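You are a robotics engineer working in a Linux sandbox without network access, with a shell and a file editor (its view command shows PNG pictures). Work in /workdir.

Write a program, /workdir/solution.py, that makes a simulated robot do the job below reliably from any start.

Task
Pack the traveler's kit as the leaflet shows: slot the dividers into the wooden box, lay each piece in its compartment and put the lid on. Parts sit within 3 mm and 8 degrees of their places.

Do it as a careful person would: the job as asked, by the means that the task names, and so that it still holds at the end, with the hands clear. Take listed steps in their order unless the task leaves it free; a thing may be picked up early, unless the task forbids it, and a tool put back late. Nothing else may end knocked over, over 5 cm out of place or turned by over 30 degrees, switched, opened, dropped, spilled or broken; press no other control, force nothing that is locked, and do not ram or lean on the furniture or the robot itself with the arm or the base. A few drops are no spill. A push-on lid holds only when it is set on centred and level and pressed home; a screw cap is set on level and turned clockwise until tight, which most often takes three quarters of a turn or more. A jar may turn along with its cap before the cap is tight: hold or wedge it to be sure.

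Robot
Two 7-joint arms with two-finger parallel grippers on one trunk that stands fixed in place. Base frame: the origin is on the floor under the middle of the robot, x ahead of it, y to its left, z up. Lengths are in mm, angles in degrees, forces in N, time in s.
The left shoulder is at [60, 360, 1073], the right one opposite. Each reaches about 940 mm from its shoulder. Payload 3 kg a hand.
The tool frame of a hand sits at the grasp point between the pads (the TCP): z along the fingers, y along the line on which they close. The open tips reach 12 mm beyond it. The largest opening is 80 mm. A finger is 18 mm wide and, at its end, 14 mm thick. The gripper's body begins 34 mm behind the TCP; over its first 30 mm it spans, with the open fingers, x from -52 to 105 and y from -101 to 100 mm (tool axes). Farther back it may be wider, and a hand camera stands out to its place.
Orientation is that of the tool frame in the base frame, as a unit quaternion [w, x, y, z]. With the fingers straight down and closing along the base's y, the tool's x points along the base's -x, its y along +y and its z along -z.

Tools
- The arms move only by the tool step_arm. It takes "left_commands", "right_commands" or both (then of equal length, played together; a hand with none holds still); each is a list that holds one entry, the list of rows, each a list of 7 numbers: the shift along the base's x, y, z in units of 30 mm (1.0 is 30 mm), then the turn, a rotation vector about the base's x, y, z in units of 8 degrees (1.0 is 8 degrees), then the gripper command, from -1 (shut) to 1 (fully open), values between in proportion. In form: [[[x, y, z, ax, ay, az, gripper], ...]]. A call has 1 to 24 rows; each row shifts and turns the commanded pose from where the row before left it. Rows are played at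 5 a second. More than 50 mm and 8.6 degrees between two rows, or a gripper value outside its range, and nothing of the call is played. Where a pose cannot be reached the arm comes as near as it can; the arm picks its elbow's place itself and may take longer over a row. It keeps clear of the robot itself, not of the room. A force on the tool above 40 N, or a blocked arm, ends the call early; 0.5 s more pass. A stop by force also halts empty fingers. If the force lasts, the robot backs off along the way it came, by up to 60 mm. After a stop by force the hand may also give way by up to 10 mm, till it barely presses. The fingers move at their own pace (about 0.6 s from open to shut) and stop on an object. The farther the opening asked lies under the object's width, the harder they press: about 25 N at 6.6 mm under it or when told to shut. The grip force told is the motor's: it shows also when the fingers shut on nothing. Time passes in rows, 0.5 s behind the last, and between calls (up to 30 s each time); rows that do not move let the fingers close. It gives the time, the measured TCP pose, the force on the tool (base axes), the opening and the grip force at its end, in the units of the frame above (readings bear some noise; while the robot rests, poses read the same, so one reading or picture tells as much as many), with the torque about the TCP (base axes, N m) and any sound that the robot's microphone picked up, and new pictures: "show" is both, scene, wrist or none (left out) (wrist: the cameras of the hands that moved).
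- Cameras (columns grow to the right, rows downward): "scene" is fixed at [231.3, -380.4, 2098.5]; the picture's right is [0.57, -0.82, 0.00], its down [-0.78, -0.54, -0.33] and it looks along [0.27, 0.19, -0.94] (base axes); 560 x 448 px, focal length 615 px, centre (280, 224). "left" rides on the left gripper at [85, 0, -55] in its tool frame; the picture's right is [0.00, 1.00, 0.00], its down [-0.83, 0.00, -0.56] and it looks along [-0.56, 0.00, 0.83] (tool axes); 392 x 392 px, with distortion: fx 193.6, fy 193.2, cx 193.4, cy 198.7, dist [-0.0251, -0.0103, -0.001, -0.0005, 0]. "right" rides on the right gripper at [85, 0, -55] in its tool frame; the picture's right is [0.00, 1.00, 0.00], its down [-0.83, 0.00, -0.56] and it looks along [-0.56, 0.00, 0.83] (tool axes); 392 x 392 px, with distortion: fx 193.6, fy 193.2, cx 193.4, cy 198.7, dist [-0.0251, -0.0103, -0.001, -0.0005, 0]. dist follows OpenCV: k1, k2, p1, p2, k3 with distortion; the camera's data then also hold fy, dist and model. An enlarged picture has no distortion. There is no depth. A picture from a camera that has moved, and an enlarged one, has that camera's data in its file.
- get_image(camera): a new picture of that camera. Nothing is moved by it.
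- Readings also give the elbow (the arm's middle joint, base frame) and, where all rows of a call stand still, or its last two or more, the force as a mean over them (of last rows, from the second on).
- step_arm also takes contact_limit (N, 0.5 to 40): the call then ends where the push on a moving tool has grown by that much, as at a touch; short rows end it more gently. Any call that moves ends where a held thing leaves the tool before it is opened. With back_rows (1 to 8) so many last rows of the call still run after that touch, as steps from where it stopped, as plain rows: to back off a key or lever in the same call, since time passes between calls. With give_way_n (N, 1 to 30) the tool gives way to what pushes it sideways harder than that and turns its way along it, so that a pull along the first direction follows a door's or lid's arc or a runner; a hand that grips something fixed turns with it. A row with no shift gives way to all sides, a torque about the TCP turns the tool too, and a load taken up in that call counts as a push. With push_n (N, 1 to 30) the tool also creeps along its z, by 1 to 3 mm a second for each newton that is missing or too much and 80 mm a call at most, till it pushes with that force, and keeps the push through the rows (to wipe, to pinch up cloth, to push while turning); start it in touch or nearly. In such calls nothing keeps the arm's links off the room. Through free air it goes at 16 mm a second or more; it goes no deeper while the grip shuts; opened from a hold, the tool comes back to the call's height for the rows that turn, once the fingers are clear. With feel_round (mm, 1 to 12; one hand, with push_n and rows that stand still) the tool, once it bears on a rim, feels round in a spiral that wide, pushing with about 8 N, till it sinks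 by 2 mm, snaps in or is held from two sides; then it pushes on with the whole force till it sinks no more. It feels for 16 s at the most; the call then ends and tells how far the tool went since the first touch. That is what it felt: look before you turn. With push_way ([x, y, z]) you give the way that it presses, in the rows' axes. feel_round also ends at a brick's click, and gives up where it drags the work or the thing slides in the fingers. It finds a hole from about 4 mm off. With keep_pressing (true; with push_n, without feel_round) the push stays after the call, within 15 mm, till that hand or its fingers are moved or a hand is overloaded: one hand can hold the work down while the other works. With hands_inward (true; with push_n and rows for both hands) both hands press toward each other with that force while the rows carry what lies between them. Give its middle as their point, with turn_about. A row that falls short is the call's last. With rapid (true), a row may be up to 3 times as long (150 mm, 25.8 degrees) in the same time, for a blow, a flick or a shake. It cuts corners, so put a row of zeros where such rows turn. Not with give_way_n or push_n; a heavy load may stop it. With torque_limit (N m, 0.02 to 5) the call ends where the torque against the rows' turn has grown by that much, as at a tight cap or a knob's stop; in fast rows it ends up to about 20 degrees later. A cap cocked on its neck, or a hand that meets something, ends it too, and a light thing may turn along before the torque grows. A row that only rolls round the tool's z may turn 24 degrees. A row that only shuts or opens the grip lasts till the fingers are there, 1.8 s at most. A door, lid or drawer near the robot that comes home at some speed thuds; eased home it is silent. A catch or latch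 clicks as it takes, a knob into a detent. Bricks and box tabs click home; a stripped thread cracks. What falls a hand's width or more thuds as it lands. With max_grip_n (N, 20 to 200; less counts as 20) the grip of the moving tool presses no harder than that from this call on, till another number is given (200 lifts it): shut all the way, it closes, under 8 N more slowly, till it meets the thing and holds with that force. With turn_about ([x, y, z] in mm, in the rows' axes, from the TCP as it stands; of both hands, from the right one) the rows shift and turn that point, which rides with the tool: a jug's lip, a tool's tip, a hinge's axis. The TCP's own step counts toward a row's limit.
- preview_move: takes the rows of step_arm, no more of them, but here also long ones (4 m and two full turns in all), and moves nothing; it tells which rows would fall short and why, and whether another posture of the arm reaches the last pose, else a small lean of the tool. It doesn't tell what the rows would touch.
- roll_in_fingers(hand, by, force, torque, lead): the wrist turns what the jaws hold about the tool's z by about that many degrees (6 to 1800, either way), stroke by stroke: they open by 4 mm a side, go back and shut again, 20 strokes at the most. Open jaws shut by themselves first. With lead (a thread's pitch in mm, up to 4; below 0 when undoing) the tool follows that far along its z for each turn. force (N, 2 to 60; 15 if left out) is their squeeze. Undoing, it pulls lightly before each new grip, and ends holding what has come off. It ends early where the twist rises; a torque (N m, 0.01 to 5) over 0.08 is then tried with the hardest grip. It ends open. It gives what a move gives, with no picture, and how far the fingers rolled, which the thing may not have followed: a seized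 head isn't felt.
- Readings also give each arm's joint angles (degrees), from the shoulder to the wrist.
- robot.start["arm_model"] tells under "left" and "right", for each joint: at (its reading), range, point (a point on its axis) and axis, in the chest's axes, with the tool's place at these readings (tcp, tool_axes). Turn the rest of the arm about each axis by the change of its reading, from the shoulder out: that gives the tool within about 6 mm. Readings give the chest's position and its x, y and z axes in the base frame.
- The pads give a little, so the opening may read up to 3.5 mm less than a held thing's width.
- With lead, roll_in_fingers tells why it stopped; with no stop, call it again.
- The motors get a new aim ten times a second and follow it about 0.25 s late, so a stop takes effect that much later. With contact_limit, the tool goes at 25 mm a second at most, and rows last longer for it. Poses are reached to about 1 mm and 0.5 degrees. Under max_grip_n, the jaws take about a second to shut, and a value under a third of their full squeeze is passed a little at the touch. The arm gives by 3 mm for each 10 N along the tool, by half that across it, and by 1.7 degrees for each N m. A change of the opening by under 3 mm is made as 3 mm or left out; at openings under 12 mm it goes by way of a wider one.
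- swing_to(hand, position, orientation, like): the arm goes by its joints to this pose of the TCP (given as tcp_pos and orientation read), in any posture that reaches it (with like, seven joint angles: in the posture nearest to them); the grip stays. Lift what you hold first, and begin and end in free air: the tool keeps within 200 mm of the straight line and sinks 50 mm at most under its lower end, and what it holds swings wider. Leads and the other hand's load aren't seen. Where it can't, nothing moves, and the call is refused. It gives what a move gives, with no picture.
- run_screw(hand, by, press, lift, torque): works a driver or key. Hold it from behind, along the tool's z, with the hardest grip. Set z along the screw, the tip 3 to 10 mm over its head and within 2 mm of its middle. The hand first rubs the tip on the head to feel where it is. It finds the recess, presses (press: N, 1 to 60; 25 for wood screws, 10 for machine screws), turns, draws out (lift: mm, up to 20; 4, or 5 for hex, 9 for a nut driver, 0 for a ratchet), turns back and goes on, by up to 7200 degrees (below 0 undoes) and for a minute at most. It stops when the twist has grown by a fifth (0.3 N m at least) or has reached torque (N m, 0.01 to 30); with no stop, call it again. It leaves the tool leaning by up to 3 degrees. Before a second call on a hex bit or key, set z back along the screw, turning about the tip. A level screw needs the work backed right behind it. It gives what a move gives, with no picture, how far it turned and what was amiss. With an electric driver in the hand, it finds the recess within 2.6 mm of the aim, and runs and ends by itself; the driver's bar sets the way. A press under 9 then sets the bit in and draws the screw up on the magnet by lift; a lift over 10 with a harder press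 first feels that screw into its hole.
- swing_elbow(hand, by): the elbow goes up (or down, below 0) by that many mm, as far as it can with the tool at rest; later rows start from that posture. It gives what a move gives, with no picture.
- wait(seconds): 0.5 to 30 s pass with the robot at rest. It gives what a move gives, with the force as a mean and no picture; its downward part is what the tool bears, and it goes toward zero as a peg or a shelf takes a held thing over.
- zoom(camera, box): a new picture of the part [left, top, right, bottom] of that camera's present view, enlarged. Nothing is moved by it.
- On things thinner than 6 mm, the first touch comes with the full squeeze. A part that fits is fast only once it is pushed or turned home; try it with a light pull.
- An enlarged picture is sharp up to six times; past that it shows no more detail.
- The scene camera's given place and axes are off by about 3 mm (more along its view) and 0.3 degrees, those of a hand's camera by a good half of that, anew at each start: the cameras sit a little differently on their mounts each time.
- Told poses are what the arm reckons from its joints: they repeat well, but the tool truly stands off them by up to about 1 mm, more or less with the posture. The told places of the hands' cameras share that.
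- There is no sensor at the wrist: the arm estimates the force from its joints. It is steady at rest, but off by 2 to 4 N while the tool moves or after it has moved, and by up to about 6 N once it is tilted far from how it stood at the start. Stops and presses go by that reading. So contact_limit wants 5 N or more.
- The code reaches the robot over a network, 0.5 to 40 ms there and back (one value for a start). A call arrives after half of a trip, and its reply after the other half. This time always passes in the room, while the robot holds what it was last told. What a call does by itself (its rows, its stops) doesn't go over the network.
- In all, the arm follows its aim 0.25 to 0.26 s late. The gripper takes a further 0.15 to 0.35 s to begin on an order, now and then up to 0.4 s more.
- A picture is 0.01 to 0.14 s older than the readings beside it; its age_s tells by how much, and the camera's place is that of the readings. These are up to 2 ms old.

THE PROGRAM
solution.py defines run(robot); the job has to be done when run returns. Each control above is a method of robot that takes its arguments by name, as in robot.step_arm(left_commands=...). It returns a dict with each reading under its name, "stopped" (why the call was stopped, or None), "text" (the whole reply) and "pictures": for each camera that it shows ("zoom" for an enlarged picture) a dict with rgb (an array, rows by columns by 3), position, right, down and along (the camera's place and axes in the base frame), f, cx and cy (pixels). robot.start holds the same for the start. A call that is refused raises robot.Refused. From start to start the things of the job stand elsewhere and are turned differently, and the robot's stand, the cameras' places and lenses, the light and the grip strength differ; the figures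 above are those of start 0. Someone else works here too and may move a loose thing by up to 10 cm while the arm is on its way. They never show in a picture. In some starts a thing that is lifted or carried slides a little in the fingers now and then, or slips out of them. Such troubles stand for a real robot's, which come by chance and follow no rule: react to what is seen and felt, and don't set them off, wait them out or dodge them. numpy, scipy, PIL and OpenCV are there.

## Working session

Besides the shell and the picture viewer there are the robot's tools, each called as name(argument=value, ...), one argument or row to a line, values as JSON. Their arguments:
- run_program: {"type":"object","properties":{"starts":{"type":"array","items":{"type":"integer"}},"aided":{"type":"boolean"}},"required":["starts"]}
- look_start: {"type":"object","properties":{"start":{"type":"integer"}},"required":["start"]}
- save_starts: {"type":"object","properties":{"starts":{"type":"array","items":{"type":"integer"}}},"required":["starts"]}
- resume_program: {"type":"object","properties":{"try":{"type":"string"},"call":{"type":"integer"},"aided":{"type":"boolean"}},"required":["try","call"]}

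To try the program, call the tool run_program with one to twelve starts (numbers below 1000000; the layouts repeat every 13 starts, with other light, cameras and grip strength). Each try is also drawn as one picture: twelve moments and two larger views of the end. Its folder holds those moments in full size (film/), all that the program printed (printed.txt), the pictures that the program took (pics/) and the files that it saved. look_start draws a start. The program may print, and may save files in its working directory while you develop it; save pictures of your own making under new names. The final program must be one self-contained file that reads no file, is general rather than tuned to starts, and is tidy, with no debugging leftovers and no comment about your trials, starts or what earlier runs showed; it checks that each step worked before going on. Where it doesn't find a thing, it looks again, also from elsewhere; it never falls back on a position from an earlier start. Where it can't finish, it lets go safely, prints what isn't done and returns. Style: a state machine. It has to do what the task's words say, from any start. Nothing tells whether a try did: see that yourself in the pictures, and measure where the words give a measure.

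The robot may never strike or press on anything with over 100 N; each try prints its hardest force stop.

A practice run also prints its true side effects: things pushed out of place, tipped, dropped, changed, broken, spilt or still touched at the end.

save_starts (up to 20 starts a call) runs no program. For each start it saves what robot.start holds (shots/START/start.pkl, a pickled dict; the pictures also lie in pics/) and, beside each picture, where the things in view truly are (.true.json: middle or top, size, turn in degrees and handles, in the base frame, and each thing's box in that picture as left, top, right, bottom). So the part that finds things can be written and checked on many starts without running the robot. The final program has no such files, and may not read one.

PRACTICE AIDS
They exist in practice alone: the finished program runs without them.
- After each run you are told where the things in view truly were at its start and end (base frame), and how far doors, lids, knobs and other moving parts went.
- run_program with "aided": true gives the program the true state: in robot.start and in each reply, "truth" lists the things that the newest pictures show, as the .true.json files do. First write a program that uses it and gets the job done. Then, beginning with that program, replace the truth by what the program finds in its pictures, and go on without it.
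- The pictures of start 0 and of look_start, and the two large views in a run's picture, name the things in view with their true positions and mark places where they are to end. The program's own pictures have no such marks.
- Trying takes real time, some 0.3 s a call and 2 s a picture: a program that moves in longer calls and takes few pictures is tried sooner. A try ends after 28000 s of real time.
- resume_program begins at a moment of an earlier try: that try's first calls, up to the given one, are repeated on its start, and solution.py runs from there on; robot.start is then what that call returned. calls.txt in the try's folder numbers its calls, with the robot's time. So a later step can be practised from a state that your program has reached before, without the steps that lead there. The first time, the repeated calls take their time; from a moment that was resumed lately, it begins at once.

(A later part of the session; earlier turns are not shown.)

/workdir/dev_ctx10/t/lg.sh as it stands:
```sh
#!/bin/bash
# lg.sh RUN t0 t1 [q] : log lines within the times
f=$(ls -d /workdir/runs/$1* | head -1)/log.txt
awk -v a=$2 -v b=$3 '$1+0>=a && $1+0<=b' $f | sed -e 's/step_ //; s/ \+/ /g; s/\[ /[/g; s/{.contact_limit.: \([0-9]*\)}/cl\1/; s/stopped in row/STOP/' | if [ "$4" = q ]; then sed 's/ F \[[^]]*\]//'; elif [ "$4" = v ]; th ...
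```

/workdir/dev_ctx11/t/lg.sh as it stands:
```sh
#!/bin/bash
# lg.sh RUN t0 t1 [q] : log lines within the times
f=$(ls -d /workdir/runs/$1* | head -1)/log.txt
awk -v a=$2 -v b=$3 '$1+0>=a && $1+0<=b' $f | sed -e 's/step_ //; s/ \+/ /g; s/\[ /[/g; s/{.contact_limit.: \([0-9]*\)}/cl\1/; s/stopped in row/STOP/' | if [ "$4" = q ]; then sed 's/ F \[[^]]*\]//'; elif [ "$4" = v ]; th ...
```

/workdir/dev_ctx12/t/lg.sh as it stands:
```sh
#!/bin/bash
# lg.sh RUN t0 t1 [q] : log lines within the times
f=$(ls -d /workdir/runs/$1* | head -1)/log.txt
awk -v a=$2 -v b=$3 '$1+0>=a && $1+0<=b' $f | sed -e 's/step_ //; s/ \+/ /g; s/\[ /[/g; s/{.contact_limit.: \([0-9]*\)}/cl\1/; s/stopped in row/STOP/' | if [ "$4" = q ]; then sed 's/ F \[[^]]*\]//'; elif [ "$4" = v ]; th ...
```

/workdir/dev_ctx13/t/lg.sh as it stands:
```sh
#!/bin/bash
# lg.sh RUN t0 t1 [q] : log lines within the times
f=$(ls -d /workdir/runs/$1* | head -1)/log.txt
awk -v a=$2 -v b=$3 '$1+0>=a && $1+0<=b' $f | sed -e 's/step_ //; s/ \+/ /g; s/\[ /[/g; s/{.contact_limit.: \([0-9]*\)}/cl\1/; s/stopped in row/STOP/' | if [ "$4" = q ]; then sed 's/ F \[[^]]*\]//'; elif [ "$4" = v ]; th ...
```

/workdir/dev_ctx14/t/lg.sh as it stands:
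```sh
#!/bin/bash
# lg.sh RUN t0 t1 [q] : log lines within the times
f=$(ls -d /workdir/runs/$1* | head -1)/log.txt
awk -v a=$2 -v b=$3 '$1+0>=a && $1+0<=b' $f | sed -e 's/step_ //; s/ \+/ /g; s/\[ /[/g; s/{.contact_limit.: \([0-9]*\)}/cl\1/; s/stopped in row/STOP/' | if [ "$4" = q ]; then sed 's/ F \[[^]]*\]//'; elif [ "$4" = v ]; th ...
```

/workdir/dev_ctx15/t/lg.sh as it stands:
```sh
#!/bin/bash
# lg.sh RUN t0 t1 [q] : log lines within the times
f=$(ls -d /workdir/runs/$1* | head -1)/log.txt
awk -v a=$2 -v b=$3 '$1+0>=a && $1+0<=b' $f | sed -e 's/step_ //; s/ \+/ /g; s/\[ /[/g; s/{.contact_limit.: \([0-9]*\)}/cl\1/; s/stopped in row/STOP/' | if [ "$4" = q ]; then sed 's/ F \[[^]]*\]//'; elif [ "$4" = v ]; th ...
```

```bash
cd /workdir && W=170 dev/t/lg.sh 064_start312 270 440 q | head -70
```

```text
 270.7 #185 r n4 [760.9, -240.1, 803.4] yaw 0.6 lean 0.1 w 2.3 q [16, 49, -7, 86, 8, 46, 5, -292] cl12 STOP 4 (right hand): the force on the tool changed by as much as wa
 270.7 STATE slot first short divider
 271.6 #186 r n2 [761.2, -239.6, 829.8] yaw 0.6 lean 0.1 w 2.3 q [16, 46, -7, 87, 7, 48, 5, -293] 
 271.6 INJECT ['first short divider', 'slot', 0]
 274.9 SETBACK the held thing slipped out of the fingers
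 274.9 >> Setback: the held thing slipped out of the fingers.
 274.9 STATE recover first short divider
 276.0 #189 r n3 [761.0, -239.8, 830.3] yaw 0.7 lean 0.1 w 0.0 q [16, 46, -7, 87, 7, 48, 5, -293] 
 277.5 #190 r n3 [761.0, -239.8, 830.3] yaw 0.7 lean 0.1 w 16.1 q [16, 46, -7, 87, 7, 48, 5, -293] 
 278.2 #191 r n1 [761.0, -239.8, 830.3] yaw 0.7 lean 0.1 w 16.1 q [16, 46, -7, 87, 7, 48, 5, -293] 
 278.9 #192 r n1 [761.0, -239.8, 830.3] yaw 0.7 lean 0.1 w 16.1 q [16, 46, -7, 87, 7, 48, 5, -293] 
 278.9 STATE survey first short divider
 281.0 #193 r n8 [760.5, -240.0, 1085.2] yaw 0.6 lean 0.2 w 80.1 q [16, 30, -8, 74, 4, 76, 7, -309] 
 283.8 #194 r n11 [567.7, 36.8, 1084.9] yaw 38.0 lean 0.1 w 80.1 q [33, 16, 6, 95, -2, 69, 1, -262] 
 284.8 #195 swing r n0 [568.0, 37.0, 1084.4] yaw 38.1 lean 0.2 w 80.1 q [44, 16, -6, 95, 2, 69, -1, -251] 
 288.0 #198 r n8 [672.9, -161.2, 1085.5] yaw 17.8 lean 0.3 w 80.1 q [30, 17, -14, 95, 5, 69, -3, -293] 
 290.8 #201 r n6 [704.7, -348.4, 1084.9] yaw -1.7 lean 0.3 w 80.1 q [22, 18, -24, 94, 8, 69, -2, -328] 
 292.1 #202 swing r n0 [705.0, -347.6, 1084.9] yaw -2.2 lean 0.1 w 80.1 q [4, 16, -4, 94, 1, 69, 3, -353] 
 293.0 #203 r n2 [704.9, -381.7, 1085.1] yaw -2.2 lean 0.2 w 80.1 q [2, 17, -5, 94, 2, 69, -1, -361] 
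 294.0 fit83 box v[38, 39, 40] q0.84 [738.9 -125.2 740.3] 90.9/0.0 moved [-1.2 -2.9 0.3] 0.9 err [-1.1 -1.2 0.3] 179.9 tilt 0
 294.0 fit84 lid v[38, 39, 40] q0.96 [825.1 127.8 740. ] 90.8/0.0 moved [0.1 -0.1 0. ] -0.0 err [0.1 -0.2 -10.5] 179.8 tilt 0
 294.0 fit85 divider rest v[38, 39, 40] q0.76 [633.4 158.1 740. ] 80.5/0.0 moved [0.2 -0.1 0. ] -0.0 
 294.0 fit86 pink tickets v[38, 39, 40] q0.93 [590.6 -390.1 740. ] 143.6/0.0 moved [0.3 0.1 0. ] -0.2 err [-1.4 -0.1 0. ] -0.4 tilt 0
 294.0 fit87 stamp box v[38, 39, 40] q0.61 [628.1 -236.2 740. ] 134.7/0.0 moved [0.2 0.1 0. ] -0.0 err [-0.9 -0.2 -0.1] 179.7 tilt 0
 294.0 fit88 teal tape v[38, 39, 40] q0.88 [835.4 -382.8 740. ] 0.0/0.0 moved [-0.2 0.1 0. ] 0.0 err [-0.6 -0.8 0.5] 91.0 tilt 0
 294.0 fit89 red tape v[38, 39, 40] q0.72 [805.7 -471.5 740. ] 0.0/0.0 moved [-0.3 0. 0. ] 0.0 err [-0.3 -0.5 0.5] 8.0 tilt 0
 294.0 fit90 tree tin v[38, 39, 40] q0.86 [692.7 -401. 740. ] 0.0/0.0 moved [-0.3 -0. 0. ] 0.0 err [-1.3 -1. 0. ] -107.0 tilt 0
 294.0 fit91 manila tags v[38, 39, 40] q0.72 [642.7 -482.3 740. ] 40.3/0.0 moved [-0.3 0.3 0. ] -0.0 err [-1.3 -0.3 0.4] 0.3 tilt 0
 294.0 fit92 key rest v[38, 39, 40] q0.83 [612.8 -27.6 740. ] 95.6/0.0 moved [-0. -0.1 0. ] 0.2 
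 294.0 fit93 bee tin v[38, 39, 40] q0.56 [771.2 -344.4 740. ] 0.0/0.0 moved [0. -0. 0.] 0.0 err [0.2 -1.4 0. ] -51.0 tilt 0
 294.0 dividers {'secon': [601.0, 163.0, 81.0]}
 297.0 #206 r n5 [787.4, -280.0, 1084.3] yaw 6.1 lean 0.3 w 80.1 q [7, 36, -1, 65, 0, 80, 0, -331] 
 298.5 #207 r n5 [786.6, -280.0, 930.3] yaw 6.1 lean 0.1 w 80.1 q [7, 41, -1, 79, 0, 60, 0, -329] 
 300.7 #210 r n3 [784.9, -183.7, 930.2] yaw 13.7 lean 0.1 w 80.1 q [12, 44, 2, 73, -1, 63, 1, -297] 
 301.7 #211 swing r n0 [784.7, -183.8, 929.7] yaw 13.7 lean 0.3 w 80.1 q [20, 45, -9, 73, 7, 63, -4, -277] 
 302.8 rummage94 first short divider v[41, 42] q0.62 [741.6 -239.8 781.1] 0.7/0.0 moved [-0.3 0.2 41.1] 0.0 err [-0.5 0.2 1.1] 179.7 tilt 0
 302.8 honed95 first short divider v[41, 42] q0.61 [741.5 -239.7 781.1] 0.7/0.3 moved [-0. 0.1 0. ] 0.0 err [-0.5 0.2 1.1] 179.7 tilt 0
 325.7 #214 r n5 [742.1, -319.8, 929.7] yaw 3.3 lean 0.4 w 80.1 q [14, 32, -13, 94, 9, 54, -5, -320] 
 328.5 #217 r n6 [740.7, -159.7, 929.4] yaw 16.6 lean 0.4 w 80.1 q [22, 37, -7, 86, 5, 58, -3, -273] 
 329.5 honed96 first short divider v[43, 44] q0.81 [741.4 -240.1 780.6] 0.7/0.1 moved [-0.2 -0.3 -0.5] 0.0 err [-0.6 -0.1 0.6] 179.7 tilt 0
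 329.5 STATE choose first short divider
 340.0 #220 r n3 [785.5, -232.0, 930.0] yaw 10.1 lean 0.2 w 80.1 q [16, 42, -9, 77, 7, 61, -4, -295] 
 340.7 #221 r n1 [785.5, -232.1, 910.6] yaw 10.1 lean 0.1 w 80.1 q [16, 44, -8, 78, 7, 59, -4, -294] 
 341.8 fit97 first short divider v[45] q0.98 [741.4 -240.2 780.6] 0.7/0.1 moved [0. -0.1 0. ] -0.0 err [-0.6 -0.2 0.6] 179.7 tilt 0
 341.8 STATE plan_packing first short divider
 341.8 STATE fetch first short divider
 342.8 #224 r n2 [762.7, -239.6, 909.4] yaw 0.6 lean 0.2 w 40.0 q [18, 39, -10, 86, 8, 55, 5, -293] 
 343.9 #225 r n3 [762.7, -239.5, 839.0] yaw 0.7 lean 0.2 w 40.0 q [18, 46, -11, 86, 10, 49, 3, -285] 
 344.9 fit98 first short divider v[46] q0.85 [741.4 -239.7 780.6] 0.7/0.1 moved [0. 0.5 0. ] -0.0 err [-0.6 0.2 0.6] 179.7 tilt 0
 346.4 #228 r n2 [763.5, -239.2, 822.1] yaw 0.7 lean 0.1 w 16.1 q [18, 48, -11, 86, 11, 48, 3, -284] 
 348.1 #229 r n6 [763.0, -239.8, 803.5] yaw 0.7 lean 0.1 w 16.1 q [18, 49, -10, 85, 11, 46, 3, -283] cl10 
 349.2 #230 r n1 [763.1, -239.7, 803.7] yaw 0.7 lean 0.2 w 2.1 q [18, 49, -10, 85, 11, 46, 3, -284] 
 350.6 #231 r n4 [763.4, -239.2, 818.5] yaw 0.7 lean 0.1 w 2.1 q [18, 48, -10, 86, 10, 48, 3, -284] 
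 351.6 fit99 box v[47] q0.87 [739.7 -124.3 740. ] -89.2/0.0 moved [-0.8 0.8 0. ] -0.1 err [-0.3 -0.3 0. ] -0.2 tilt 0
 351.6 fit100 box v[47] q0.87 [739.7 -124.3 740. ] -89.2/0.0 moved [-0.9 0.8 0. ] -0.1 err [-0.3 -0.3 0. ] -0.2 tilt 0
 351.6 fit101 box v[47] q0.87 [739.7 -124.3 740. ] -89.2/0.0 moved [-0.8 0.8 0. ] -0.1 err [-0.3 -0.3 0. ] -0.2 tilt 0
 351.6 STATE level first short divider
 352.5 #234 r n1 [763.3, -239.5, 829.8] yaw 0.7 lean 0.1 w 2.1 q [18, 47, -10, 86, 10, 48, 3, -285] 
 355.1 #235 r n10 [778.4, -59.0, 829.6] yaw 26.8 lean 0.2 w 2.1 q [25, 61, -4, 59, 4, 60, -6, -232] 
 356.2 fit102 box v[48] q0.68 [739.8 -124.8 740.6] -89.3/0.0 moved [0.4 0. 0.6] -0.1 err [-0.2 -0.8 0.6] -0.3 tilt 0
 356.2 fit103 box v[48] q0.80 [739.8 -124.3 740. ] -89.1/0.0 moved [-0. 0.1 0. ] 0.1 err [-0.2 -0.3 0. ] -0.1 tilt 0
 356.2 fit104 box v[48] q0.73 [739.8 -124.6 740.4] -89.2/0.0 moved [0.3 0.1 0.4] -0.0 err [-0.2 -0.6 0.4] -0.2 tilt 0
 357.1 #238 r n1 [778.2, -59.4, 831.3] yaw 26.8 lean 0.2 w 2.1 q [25, 61, -4, 59, 4, 60, -6, -232] 
 359.6 #239 r n10 [763.0, -238.5, 831.4] yaw 1.0 lean 0.3 w 2.1 q [18, 46, -11, 86, 10, 48, 3, -284] 
 362.6 #240 r n13 [764.1, -239.1, 803.9] yaw 1.0 lean 0.3 w 2.1 q [18, 50, -10, 85, 10, 46, 3, -283] cl12 STOP 12 (right hand): the force on the tool changed by as much a
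 363.9 #241 r n4 [764.0, -239.2, 803.9] yaw 1.0 lean 0.3 w 2.1 q [18, 50, -10, 85, 10, 46, 3, -283] cl12 STOP 3 (right hand): the force on the tool changed by as much as 
 363.9 STATE slot first short divider
 364.8 #242 r n2 [762.8, -239.6, 829.7] yaw 1.0 lean 0.3 w 2.1 q [18, 47, -10, 86, 10, 48, 3, -285] 
 365.5 #243 r n1 [763.8, -239.1, 830.5] yaw 1.0 lean 0.3 w 2.1 q [18, 47, -10, 86, 10, 48, 4, -285] 
 368.0 #244 r n10 [777.6, -59.4, 830.9] yaw 26.9 lean 0.1 w 2.1 q [25, 61, -4, 59, 4, 60, -6, -232] 
```

```bash
cd /workdir && W=150 dev/t/lg.sh 064_start312 368 640 q | grep -v "fit.* box\|swing" | grep "STATE\|held\|slip\|cl[0-9]" | head -70
```

```text
 369.1 held105 first short divider v[49] q1.00 [758.5 -69.2 808.4] 26.8/1.0 moved [0.3 0.1 1.2] -0.2 err [-0.3 -0.1 1.4] 179.8 tilt 0
 369.1 slip xyz [-0.7 0. -0.8] pitch 0.9
 369.1 held106 first short divider v[50] q1.00 [758.5 -69.1 808.2] 26.8/1.0 moved [-0.3 0.2 1. ] -0.1 err [-0.3 -0. 1.2] 179.8 tilt 0
 369.1 slip xyz [-0. 0.2 -0.7] pitch 0.8
 369.1 STATE level first short divider
 377.3 #253 r n13 [763.0, -239.3, 803.8] yaw 0.7 lean 0.3 w 2.1 q [17, 49, -8, 85, 9, 46, 4, -288] cl12 STOP 12 (right hand): the force on the tool ch
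 378.5 #254 r n4 [763.1, -239.3, 803.7] yaw 0.7 lean 0.3 w 2.1 q [16, 49, -8, 85, 9, 46, 4, -288] cl12 STOP 4 (right hand): the force on the tool chan
 378.5 STATE slot first short divider
 383.0 held110 first short divider v[52] q1.00 [757.9 -68.9 807.5] 26.9/0.7 moved [-0.4 0.2 1.1] -0.1 err [-0. 0.2 1.5] 179.9 tilt 0
 383.0 slip xyz [0.1 0.1 -0.8] pitch 0.8
 383.0 held111 first short divider v[53] q1.00 [757.9 -68.9 807.3] 27.0/0.7 moved [-0.3 0.2 0.9] -0.1 err [-0. 0.2 1.3] 180.0 tilt 0
 383.0 slip xyz [0. 0.2 -0.6] pitch 0.8
 383.0 STATE level first short divider
 391.2 #265 r n13 [763.5, -239.2, 803.7] yaw 0.9 lean 0.2 w 2.1 q [16, 49, -7, 85, 8, 46, 5, -292] cl12 STOP 12 (right hand): the force on the tool ch
 392.5 #266 r n4 [763.0, -239.5, 803.7] yaw 0.9 lean 0.2 w 2.1 q [15, 49, -7, 85, 7, 46, 5, -292] cl12 STOP 4 (right hand): the force on the tool chan
 392.5 STATE slot first short divider
 397.7 held115 first short divider v[55] q1.00 [758.4 -69. 808. ] 26.9/0.6 moved [-0.3 0.1 1.1] -0.1 err [0.5 -1. 1. ] 179.9 tilt 0
 397.7 slip xyz [-0. 0.1 -0.8] pitch 0.7
 397.7 held116 first short divider v[56] q1.00 [758.4 -69. 807.7] 27.0/0.7 moved [-0.3 0.2 0.9] -0.1 err [0.5 -0.9 0.7] -180.0 tilt 0
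 397.7 slip xyz [0. 0.2 -0.6] pitch 0.8
 397.7 STATE level first short divider
 405.9 #278 r n13 [762.8, -239.0, 803.9] yaw 0.7 lean 0.4 w 2.1 q [14, 49, -6, 86, 6, 46, 6, -295] cl12 STOP 12 (right hand): the force on the tool ch
 407.1 #279 r n4 [763.3, -238.8, 803.8] yaw 0.7 lean 0.5 w 2.1 q [14, 49, -6, 85, 6, 46, 6, -295] cl12 STOP 4 (right hand): the force on the tool chan
 407.1 STATE slot first short divider
 412.3 held120 first short divider v[58] q1.00 [758.5 -69.6 808.1] 26.7/0.8 moved [-0.3 0.1 1.2] -0.1 err [-0.4 -0.6 1.1] 179.7 tilt 0
 412.3 slip xyz [-0. 0.1 -0.9] pitch 0.8
 412.3 held121 first short divider v[59] q1.00 [758.4 -69.6 807.9] 26.7/0.8 moved [-0.3 0.2 1. ] -0.1 err [-0.4 -0.5 0.9] 179.7 tilt 0
 412.3 slip xyz [-0. 0.2 -0.7] pitch 0.8
 412.3 STATE level first short divider
 412.3 STATE put_back first short divider
 417.4 #288 r n7 [763.2, -239.9, 803.9] yaw 0.9 lean 0.3 w 2.1 q [14, 49, -5, 85, 5, 46, 6, -298] cl8 
 418.9 STATE survey first short divider
 471.0 STATE choose first short divider
 482.9 STATE plan_packing first short divider
 482.9 STATE fetch first short divider
 488.8 #326 r n6 [764.0, -239.8, 802.8] yaw 0.7 lean 0.2 w 16.1 q [18, 50, -10, 85, 10, 46, 3, -285] cl10 
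 492.2 STATE level first short divider
 503.2 #337 r n13 [765.1, -240.0, 803.0] yaw 1.0 lean 0.3 w 2.3 q [18, 50, -10, 85, 10, 46, 3, -284] cl12 STOP 12 (right hand): the force on the tool 
 504.5 #338 r n4 [764.9, -239.5, 803.0] yaw 1.0 lean 0.3 w 2.3 q [18, 50, -10, 85, 10, 46, 3, -284] cl12 STOP 4 (right hand): the force on the tool ch
 504.5 STATE slot first short divider
 509.7 held144 first short divider v[71] q0.98 [759.2 -70.1 808.3] 26.7/0.8 moved [0.1 0.1 1.1] -0.1 err [0.3 -1. 1.3] 179.7 tilt 0
 509.7 slip xyz [-0.4 0.1 -0.7] pitch 0.8
 509.7 held145 first short divider v[72] q1.00 [759.2 -70.1 808.1] 26.8/0.8 moved [-0.3 0.1 0.9] -0.1 err [0.3 -1. 1.1] 179.8 tilt 0
 509.7 slip xyz [0. 0.1 -0.6] pitch 0.8
 509.7 STATE level first short divider
 518.0 #350 r n13 [764.7, -240.2, 803.0] yaw 0.8 lean 0.3 w 2.3 q [16, 50, -8, 85, 9, 46, 4, -288] cl12 STOP 12 (right hand): the force on the tool ch
 519.2 #351 r n4 [765.0, -240.1, 803.0] yaw 0.8 lean 0.3 w 2.3 q [16, 50, -8, 85, 9, 46, 4, -288] cl12 STOP 4 (right hand): the force on the tool chan
 519.2 STATE slot first short divider
 524.4 held149 first short divider v[74] q1.00 [759.1 -69.9 808.3] 26.7/0.7 moved [-0.2 0.1 1.1] -0.1 err [0.2 -0.9 1.3] 179.7 tilt 0
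 524.4 slip xyz [-0.1 0.1 -0.8] pitch 0.8
 524.4 held150 first short divider v[75] q1.00 [759.1 -69.9 808.2] 26.8/0.7 moved [-0.3 0.2 0.9] -0.1 err [0.2 -0.9 1.2] 179.8 tilt 0
 524.4 slip xyz [-0. 0.2 -0.6] pitch 0.8
 524.4 STATE level first short divider
 532.4 #363 r n13 [765.2, -240.0, 803.1] yaw 1.0 lean 0.3 w 2.3 q [15, 50, -7, 85, 7, 46, 5, -292] cl12 STOP 12 (right hand): the force on the tool ch
 533.7 #364 r n4 [765.2, -239.8, 803.1] yaw 1.0 lean 0.2 w 2.3 q [15, 50, -7, 85, 7, 46, 5, -292] cl12 STOP 4 (right hand): the force on the tool chan
 533.7 STATE slot first short divider
 539.0 held154 first short divider v[77] q1.00 [758.7 -69.4 808.6] 26.8/1.0 moved [-0.4 0.2 1.2] -0.0 err [-0.2 -0.2 1.6] 179.8 tilt 0
 539.0 slip xyz [0. 0.2 -0.8] pitch 0.9
 539.0 held155 first short divider v[78] q1.00 [758.7 -69.4 808.4] 26.8/1.0 moved [-0.4 0.2 0.9] -0.0 err [-0.2 -0.2 1.4] 179.8 tilt 0
 539.0 slip xyz [0. 0.2 -0.6] pitch 0.9
 539.0 STATE level first short divider
 547.4 #376 r n13 [765.3, -239.6, 803.1] yaw 1.3 lean 0.1 w 2.3 q [14, 50, -6, 84, 6, 46, 5, -295] cl12 STOP 12 (right hand): the force on the tool ch
 548.6 #377 r n4 [765.5, -239.6, 803.0] yaw 1.3 lean 0.2 w 2.3 q [14, 50, -6, 84, 6, 46, 5, -296] cl12 STOP 4 (right hand): the force on the tool chan
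 548.6 STATE slot first short divider
 553.8 held159 first short divider v[80] q0.98 [758.4 -69.9 807.8] 26.8/0.8 moved [-0.3 0.2 1. ] -0.0 err [-0.5 0.2 0.8] 179.8 tilt 0
 553.8 slip xyz [0. 0.2 -0.7] pitch 0.8
 553.8 held160 first short divider v[81] q1.00 [758.4 -69.9 807.6] 26.8/0.8 moved [-0.3 0.1 0.8] -0.0 err [-0.5 0.1 0.6] 179.8 tilt 0
 553.8 slip xyz [0. 0.1 -0.5] pitch 0.8
 553.8 STATE level first short divider
 553.8 STATE put_back first short divider
```

```bash
cd /workdir && W=150 dev/t/lg.sh 064_start309 310 640 q | grep -v "fit.* box\|swing" | grep "STATE\|held\|cl[0-9]\|divider" | head -70
```

```text
 311.8 #203 r n5 [702.4, -177.9, 800.6] yaw 66.8 lean 11.1 w 2.1 q [26, 46, -10, 91, -2, 51, -47, -250] cl6 
 311.8 STATE level long divider
 320.3 #211 r n13 [638.5, -175.7, 804.8] yaw 86.8 lean 12.3 w 2.1 q [28, 36, -9, 110, -9, 41, -59, -253] cl12 STOP 11 (right hand): the force on the t
 321.6 #212 r n5 [638.5, -175.7, 804.6] yaw 86.7 lean 12.3 w 2.1 q [28, 36, -9, 110, -10, 40, -58, -253] cl12 STOP 4 (right hand): the force on the to
 321.6 STATE slot long divider
 326.3 held88 long divider v[39] q0.48 [717. -144.7 803.3] -113.0/0.7 moved [2. -0. 0.2] -0.0 err [-9. -20.6 0.3] -0.0 tilt 1
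 326.3 held89 long divider v[40] q0.56 [716.8 -143. 803.8] -113.3/0.5 moved [-1.5 -0.9 0.3] -0.3 err [-9.2 -18.9 0.8] -0.3 tilt 1
 326.3 STATE level long divider
 334.7 #227 r n13 [638.8, -175.1, 804.6] yaw 86.4 lean 12.2 w 2.1 q [27, 36, -8, 110, -10, 41, -58, -256] cl12 STOP 11 (right hand): the force on the 
 335.9 #228 r n4 [638.7, -175.1, 804.5] yaw 86.4 lean 12.2 w 2.1 q [27, 36, -8, 110, -10, 41, -58, -257] cl12 STOP 3 (right hand): the force on the to
 335.9 STATE slot long divider
 340.9 held93 long divider v[42] q0.40 [717.6 -144.5 802.8] -113.1/1.5 moved [1.5 -0. 0.6] -0.0 err [-8.3 -20.2 2.8] -0.1 tilt 2
 340.9 held94 long divider v[43] q0.50 [717. -144.4 803. ] -113.3/1.4 moved [0.1 -0.6 0.5] -0.2 err [-8.9 -20.2 2.9] -0.3 tilt 2
 340.9 STATE level long divider
 349.1 #243 r n13 [638.3, -173.2, 804.9] yaw 86.5 lean 11.4 w 2.1 q [26, 35, -6, 110, -11, 40, -57, -260] cl12 STOP 11 (right hand): the force on the 
 350.3 #244 r n4 [638.8, -173.2, 805.2] yaw 86.9 lean 11.6 w 2.1 q [25, 35, -6, 110, -11, 40, -58, -261] cl12 STOP 3 (right hand): the force on the to
 350.3 STATE slot long divider
 354.5 held98 long divider v[45] q0.39 [717.6 -143.8 802.8] -113.1/1.0 moved [0.7 0. 0.5] 0.0 err [-9.3 -21.7 0.8] -0.1 tilt 0
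 354.5 held99 long divider v[46] q0.60 [717.4 -144.1 802.7] -113.2/0.5 moved [0.2 -0.1 0.3] -0.0 err [-9.5 -22. 0.7] -0.2 tilt 0
 354.5 STATE level long divider
 354.5 STATE put_back long divider
 359.2 #254 r n7 [702.0, -186.6, 781.9] yaw 65.8 lean 5.3 w 2.1 q [16, 46, -2, 94, 3, 46, -53, -282] cl8 
 360.6 STATE survey long divider
 375.0 fit102 divider rest v[47, 48, 49] q0.74 [645.9 105.1 740. ] 82.2/0.0 moved [-0.2 0.2 0. ] 0.1 
 375.0 dividers {'first': [646.0, 104.0, 83.0], 'secon': [612.0, 109.0, 82.0]}
 386.5 rummage112 long divider v[50, 51] q0.66 [717.3 -152.9 768.3] -114.6/8.5 moved [-19.3 1.7 28.3] 0.4 err [-0.4 -4.4 5.1] 0.4 tilt 10
 386.5 honed113 long divider v[50, 51] q0.68 [716.3 -147.3 768.5] -114.7/12.2 moved [-4.7 -3.3 -0.4] -0.0 err [0.1 0.5 5.3] 0.3 tilt 10
 422.1 honed114 long divider v[52, 53] q0.97 [717.5 -148.2 763.2] -114.7/10.0 moved [1.1 2.2 -5. ] 0.1 err [0.5 -0.1 0. ] 0.3 tilt 10
 428.7 fit115 long divider v[54] q0.87 [717.5 -148.2 763.2] -114.7/10.0 moved [0. 0. 0.] -0.0 err [0.5 -0.1 -0. ] 0.3 tilt 10
 428.7 STATE choose long divider
 431.1 fit116 long divider v[55] q0.86 [717.5 -148.2 763.2] -114.7/10.0 moved [0. -0. 0.] -0.0 err [0.5 -0.1 -0. ] 0.3 tilt 10
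 431.1 STATE plan_packing long divider
 431.1 STATE fetch long divider
 436.9 fit117 long divider v[56] q0.98 [717. -148. 763.2] -114.6/10.0 moved [-0. -0.5 0. ] 0.0 err [0. 0.1 0. ] 0.4 tilt 10
 440.1 #295 r n6 [708.3, -171.5, 783.9] yaw 66.2 lean 4.9 w 15.9 q [22, 47, -7, 91, 8, 47, -55, -262] cl10 
 443.6 STATE level long divider
 452.3 #307 r n13 [638.1, -181.1, 806.3] yaw 86.8 lean 11.5 w 2.4 q [29, 35, -10, 111, -7, 40, -61, -252] cl12 STOP 11 (right hand): the force on the 
 453.6 #308 r n5 [638.3, -181.0, 806.3] yaw 86.8 lean 11.6 w 2.4 q [29, 35, -10, 111, -7, 40, -61, -252] cl12 STOP 4 (right hand): the force on the to
 453.6 STATE slot long divider
 458.3 held124 long divider v[59] q1.00 [718.1 -142.7 803. ] -112.9/0.8 moved [0.2 -0.2 0.5] 0.1 err [0.1 0.4 0. ] 0.1 tilt 0
 458.3 held125 long divider v[60] q1.00 [718.2 -142.8 802.9] -113.0/0.5 moved [-0.1 -0. 0.3] 0.0 err [0.2 0.3 -0.1] -0.0 tilt 0
 458.3 STATE level long divider
 466.8 #323 r n13 [637.8, -180.7, 806.2] yaw 86.6 lean 11.8 w 2.4 q [30, 35, -11, 110, -7, 40, -60, -251] cl12 STOP 12 (right hand): the force on the 
 468.1 #324 r n4 [637.9, -180.7, 806.2] yaw 86.6 lean 11.8 w 2.4 q [29, 35, -10, 110, -7, 40, -60, -251] cl12 STOP 3 (right hand): the force on the to
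 468.1 STATE slot long divider
 472.9 held129 long divider v[62] q1.00 [718.4 -143.1 802.9] -113.4/0.8 moved [-0.1 -0.2 0.5] 0.1 err [0.5 -0. 0.9] 0.6 tilt 0
 472.9 held130 long divider v[63] q1.00 [718.6 -143.3 802.7] -113.5/0.7 moved [-0.1 -0. 0.3] 0.0 err [0.6 -0.1 0.7] 0.5 tilt 0
 472.9 STATE level long divider
 481.3 #339 r n13 [639.1, -180.4, 806.3] yaw 86.6 lean 11.8 w 2.4 q [30, 35, -11, 110, -7, 40, -60, -251] cl12 STOP 12 (right hand): the force on the 
 482.5 #340 r n4 [638.8, -180.5, 806.2] yaw 86.6 lean 11.9 w 2.4 q [30, 35, -11, 110, -7, 40, -60, -251] cl12 STOP 3 (right hand): the force on the to
 482.5 STATE slot long divider
 486.5 held134 long divider v[65] q1.00 [718.2 -142.9 802.6] -113.2/0.8 moved [-0.2 -0.2 0.5] 0.1 err [0.3 0.2 0.6] -0.2 tilt 0
 486.5 held135 long divider v[66] q1.00 [718.4 -143. 802.4] -113.3/0.8 moved [-0.1 0. 0.2] 0.0 err [0.4 0.1 0.4] -0.3 tilt 0
 486.5 STATE level long divider
 495.0 #354 r n13 [638.9, -180.7, 806.1] yaw 86.7 lean 11.8 w 2.4 q [28, 35, -9, 110, -8, 40, -60, -255] cl12 STOP 12 (right hand): the force on the t
 496.2 #355 r n4 [639.1, -180.7, 806.0] yaw 86.7 lean 11.8 w 2.4 q [28, 35, -9, 110, -8, 40, -60, -255] cl12 STOP 3 (right hand): the force on the too
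 496.2 STATE slot long divider
 500.9 held139 long divider v[68] q1.00 [718.8 -142.7 803.7] -113.4/0.8 moved [-0.2 -0.2 0.4] 0.1 err [-0.1 0.5 0.7] -0.4 tilt 0
 500.9 held140 long divider v[69] q0.00 [719.2 -142.4 803.5] -113.5/0.8 moved [-0.5 0. 0.2] 0.0 err [0.2 0.7 0.5] -0.5 tilt 0
 500.9 STATE level long divider
 500.9 STATE put_back long divider
 506.0 #366 r n7 [707.9, -171.7, 785.4] yaw 66.1 lean 4.8 w 2.4 q [20, 47, -5, 92, 6, 47, -53, -267] cl8 STOP 7 (right hand): the force on the tool ch
 506.8 #367 r n1 [707.9, -171.7, 785.4] yaw 66.1 lean 4.8 w 2.4 q [20, 47, -5, 92, 6, 47, -53, -267] cl8 
 508.3 STATE survey long divider
 522.3 fit143 divider rest v[70, 71, 72] q0.77 [646. 105.1 740. ] 82.2/0.0 moved [-0. -0.1 0. ] -0.0 
 522.3 dividers {'first': [646.0, 104.0, 82.0], 'secon': [612.0, 109.0, 82.0]}
 533.8 rummage153 long divider v[73, 74] q0.68 [718.6 -146.4 766.4] -114.4/10.3 moved [-1.5 1. 26.4] 0.1 err [0.7 0.8 3.3] 0.6 tilt 10
 533.8 honed154 long divider v[73, 74] q0.68 [708.2 -161.3 767.8] -114.3/12.9 moved [17.3 -3.3 4.6] 0.1 err [-7.9 -14.6 4.5] 0.7 tilt 10
 569.3 honed155 long divider v[75, 76] q0.96 [716.7 -147.5 762.9] -114.3/10.1 moved [2.4 -1.2 -3.2] 0.1 err [-0.3 -0.4 -0.3] 0.7 tilt 10
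 575.8 fit156 long divider v[77] q0.88 [716.8 -147.5 762.9] -114.4/10.1 moved [0. 0.1 0. ] -0.0 err [-0.2 -0.4 -0.3] 0.6 tilt 10
```

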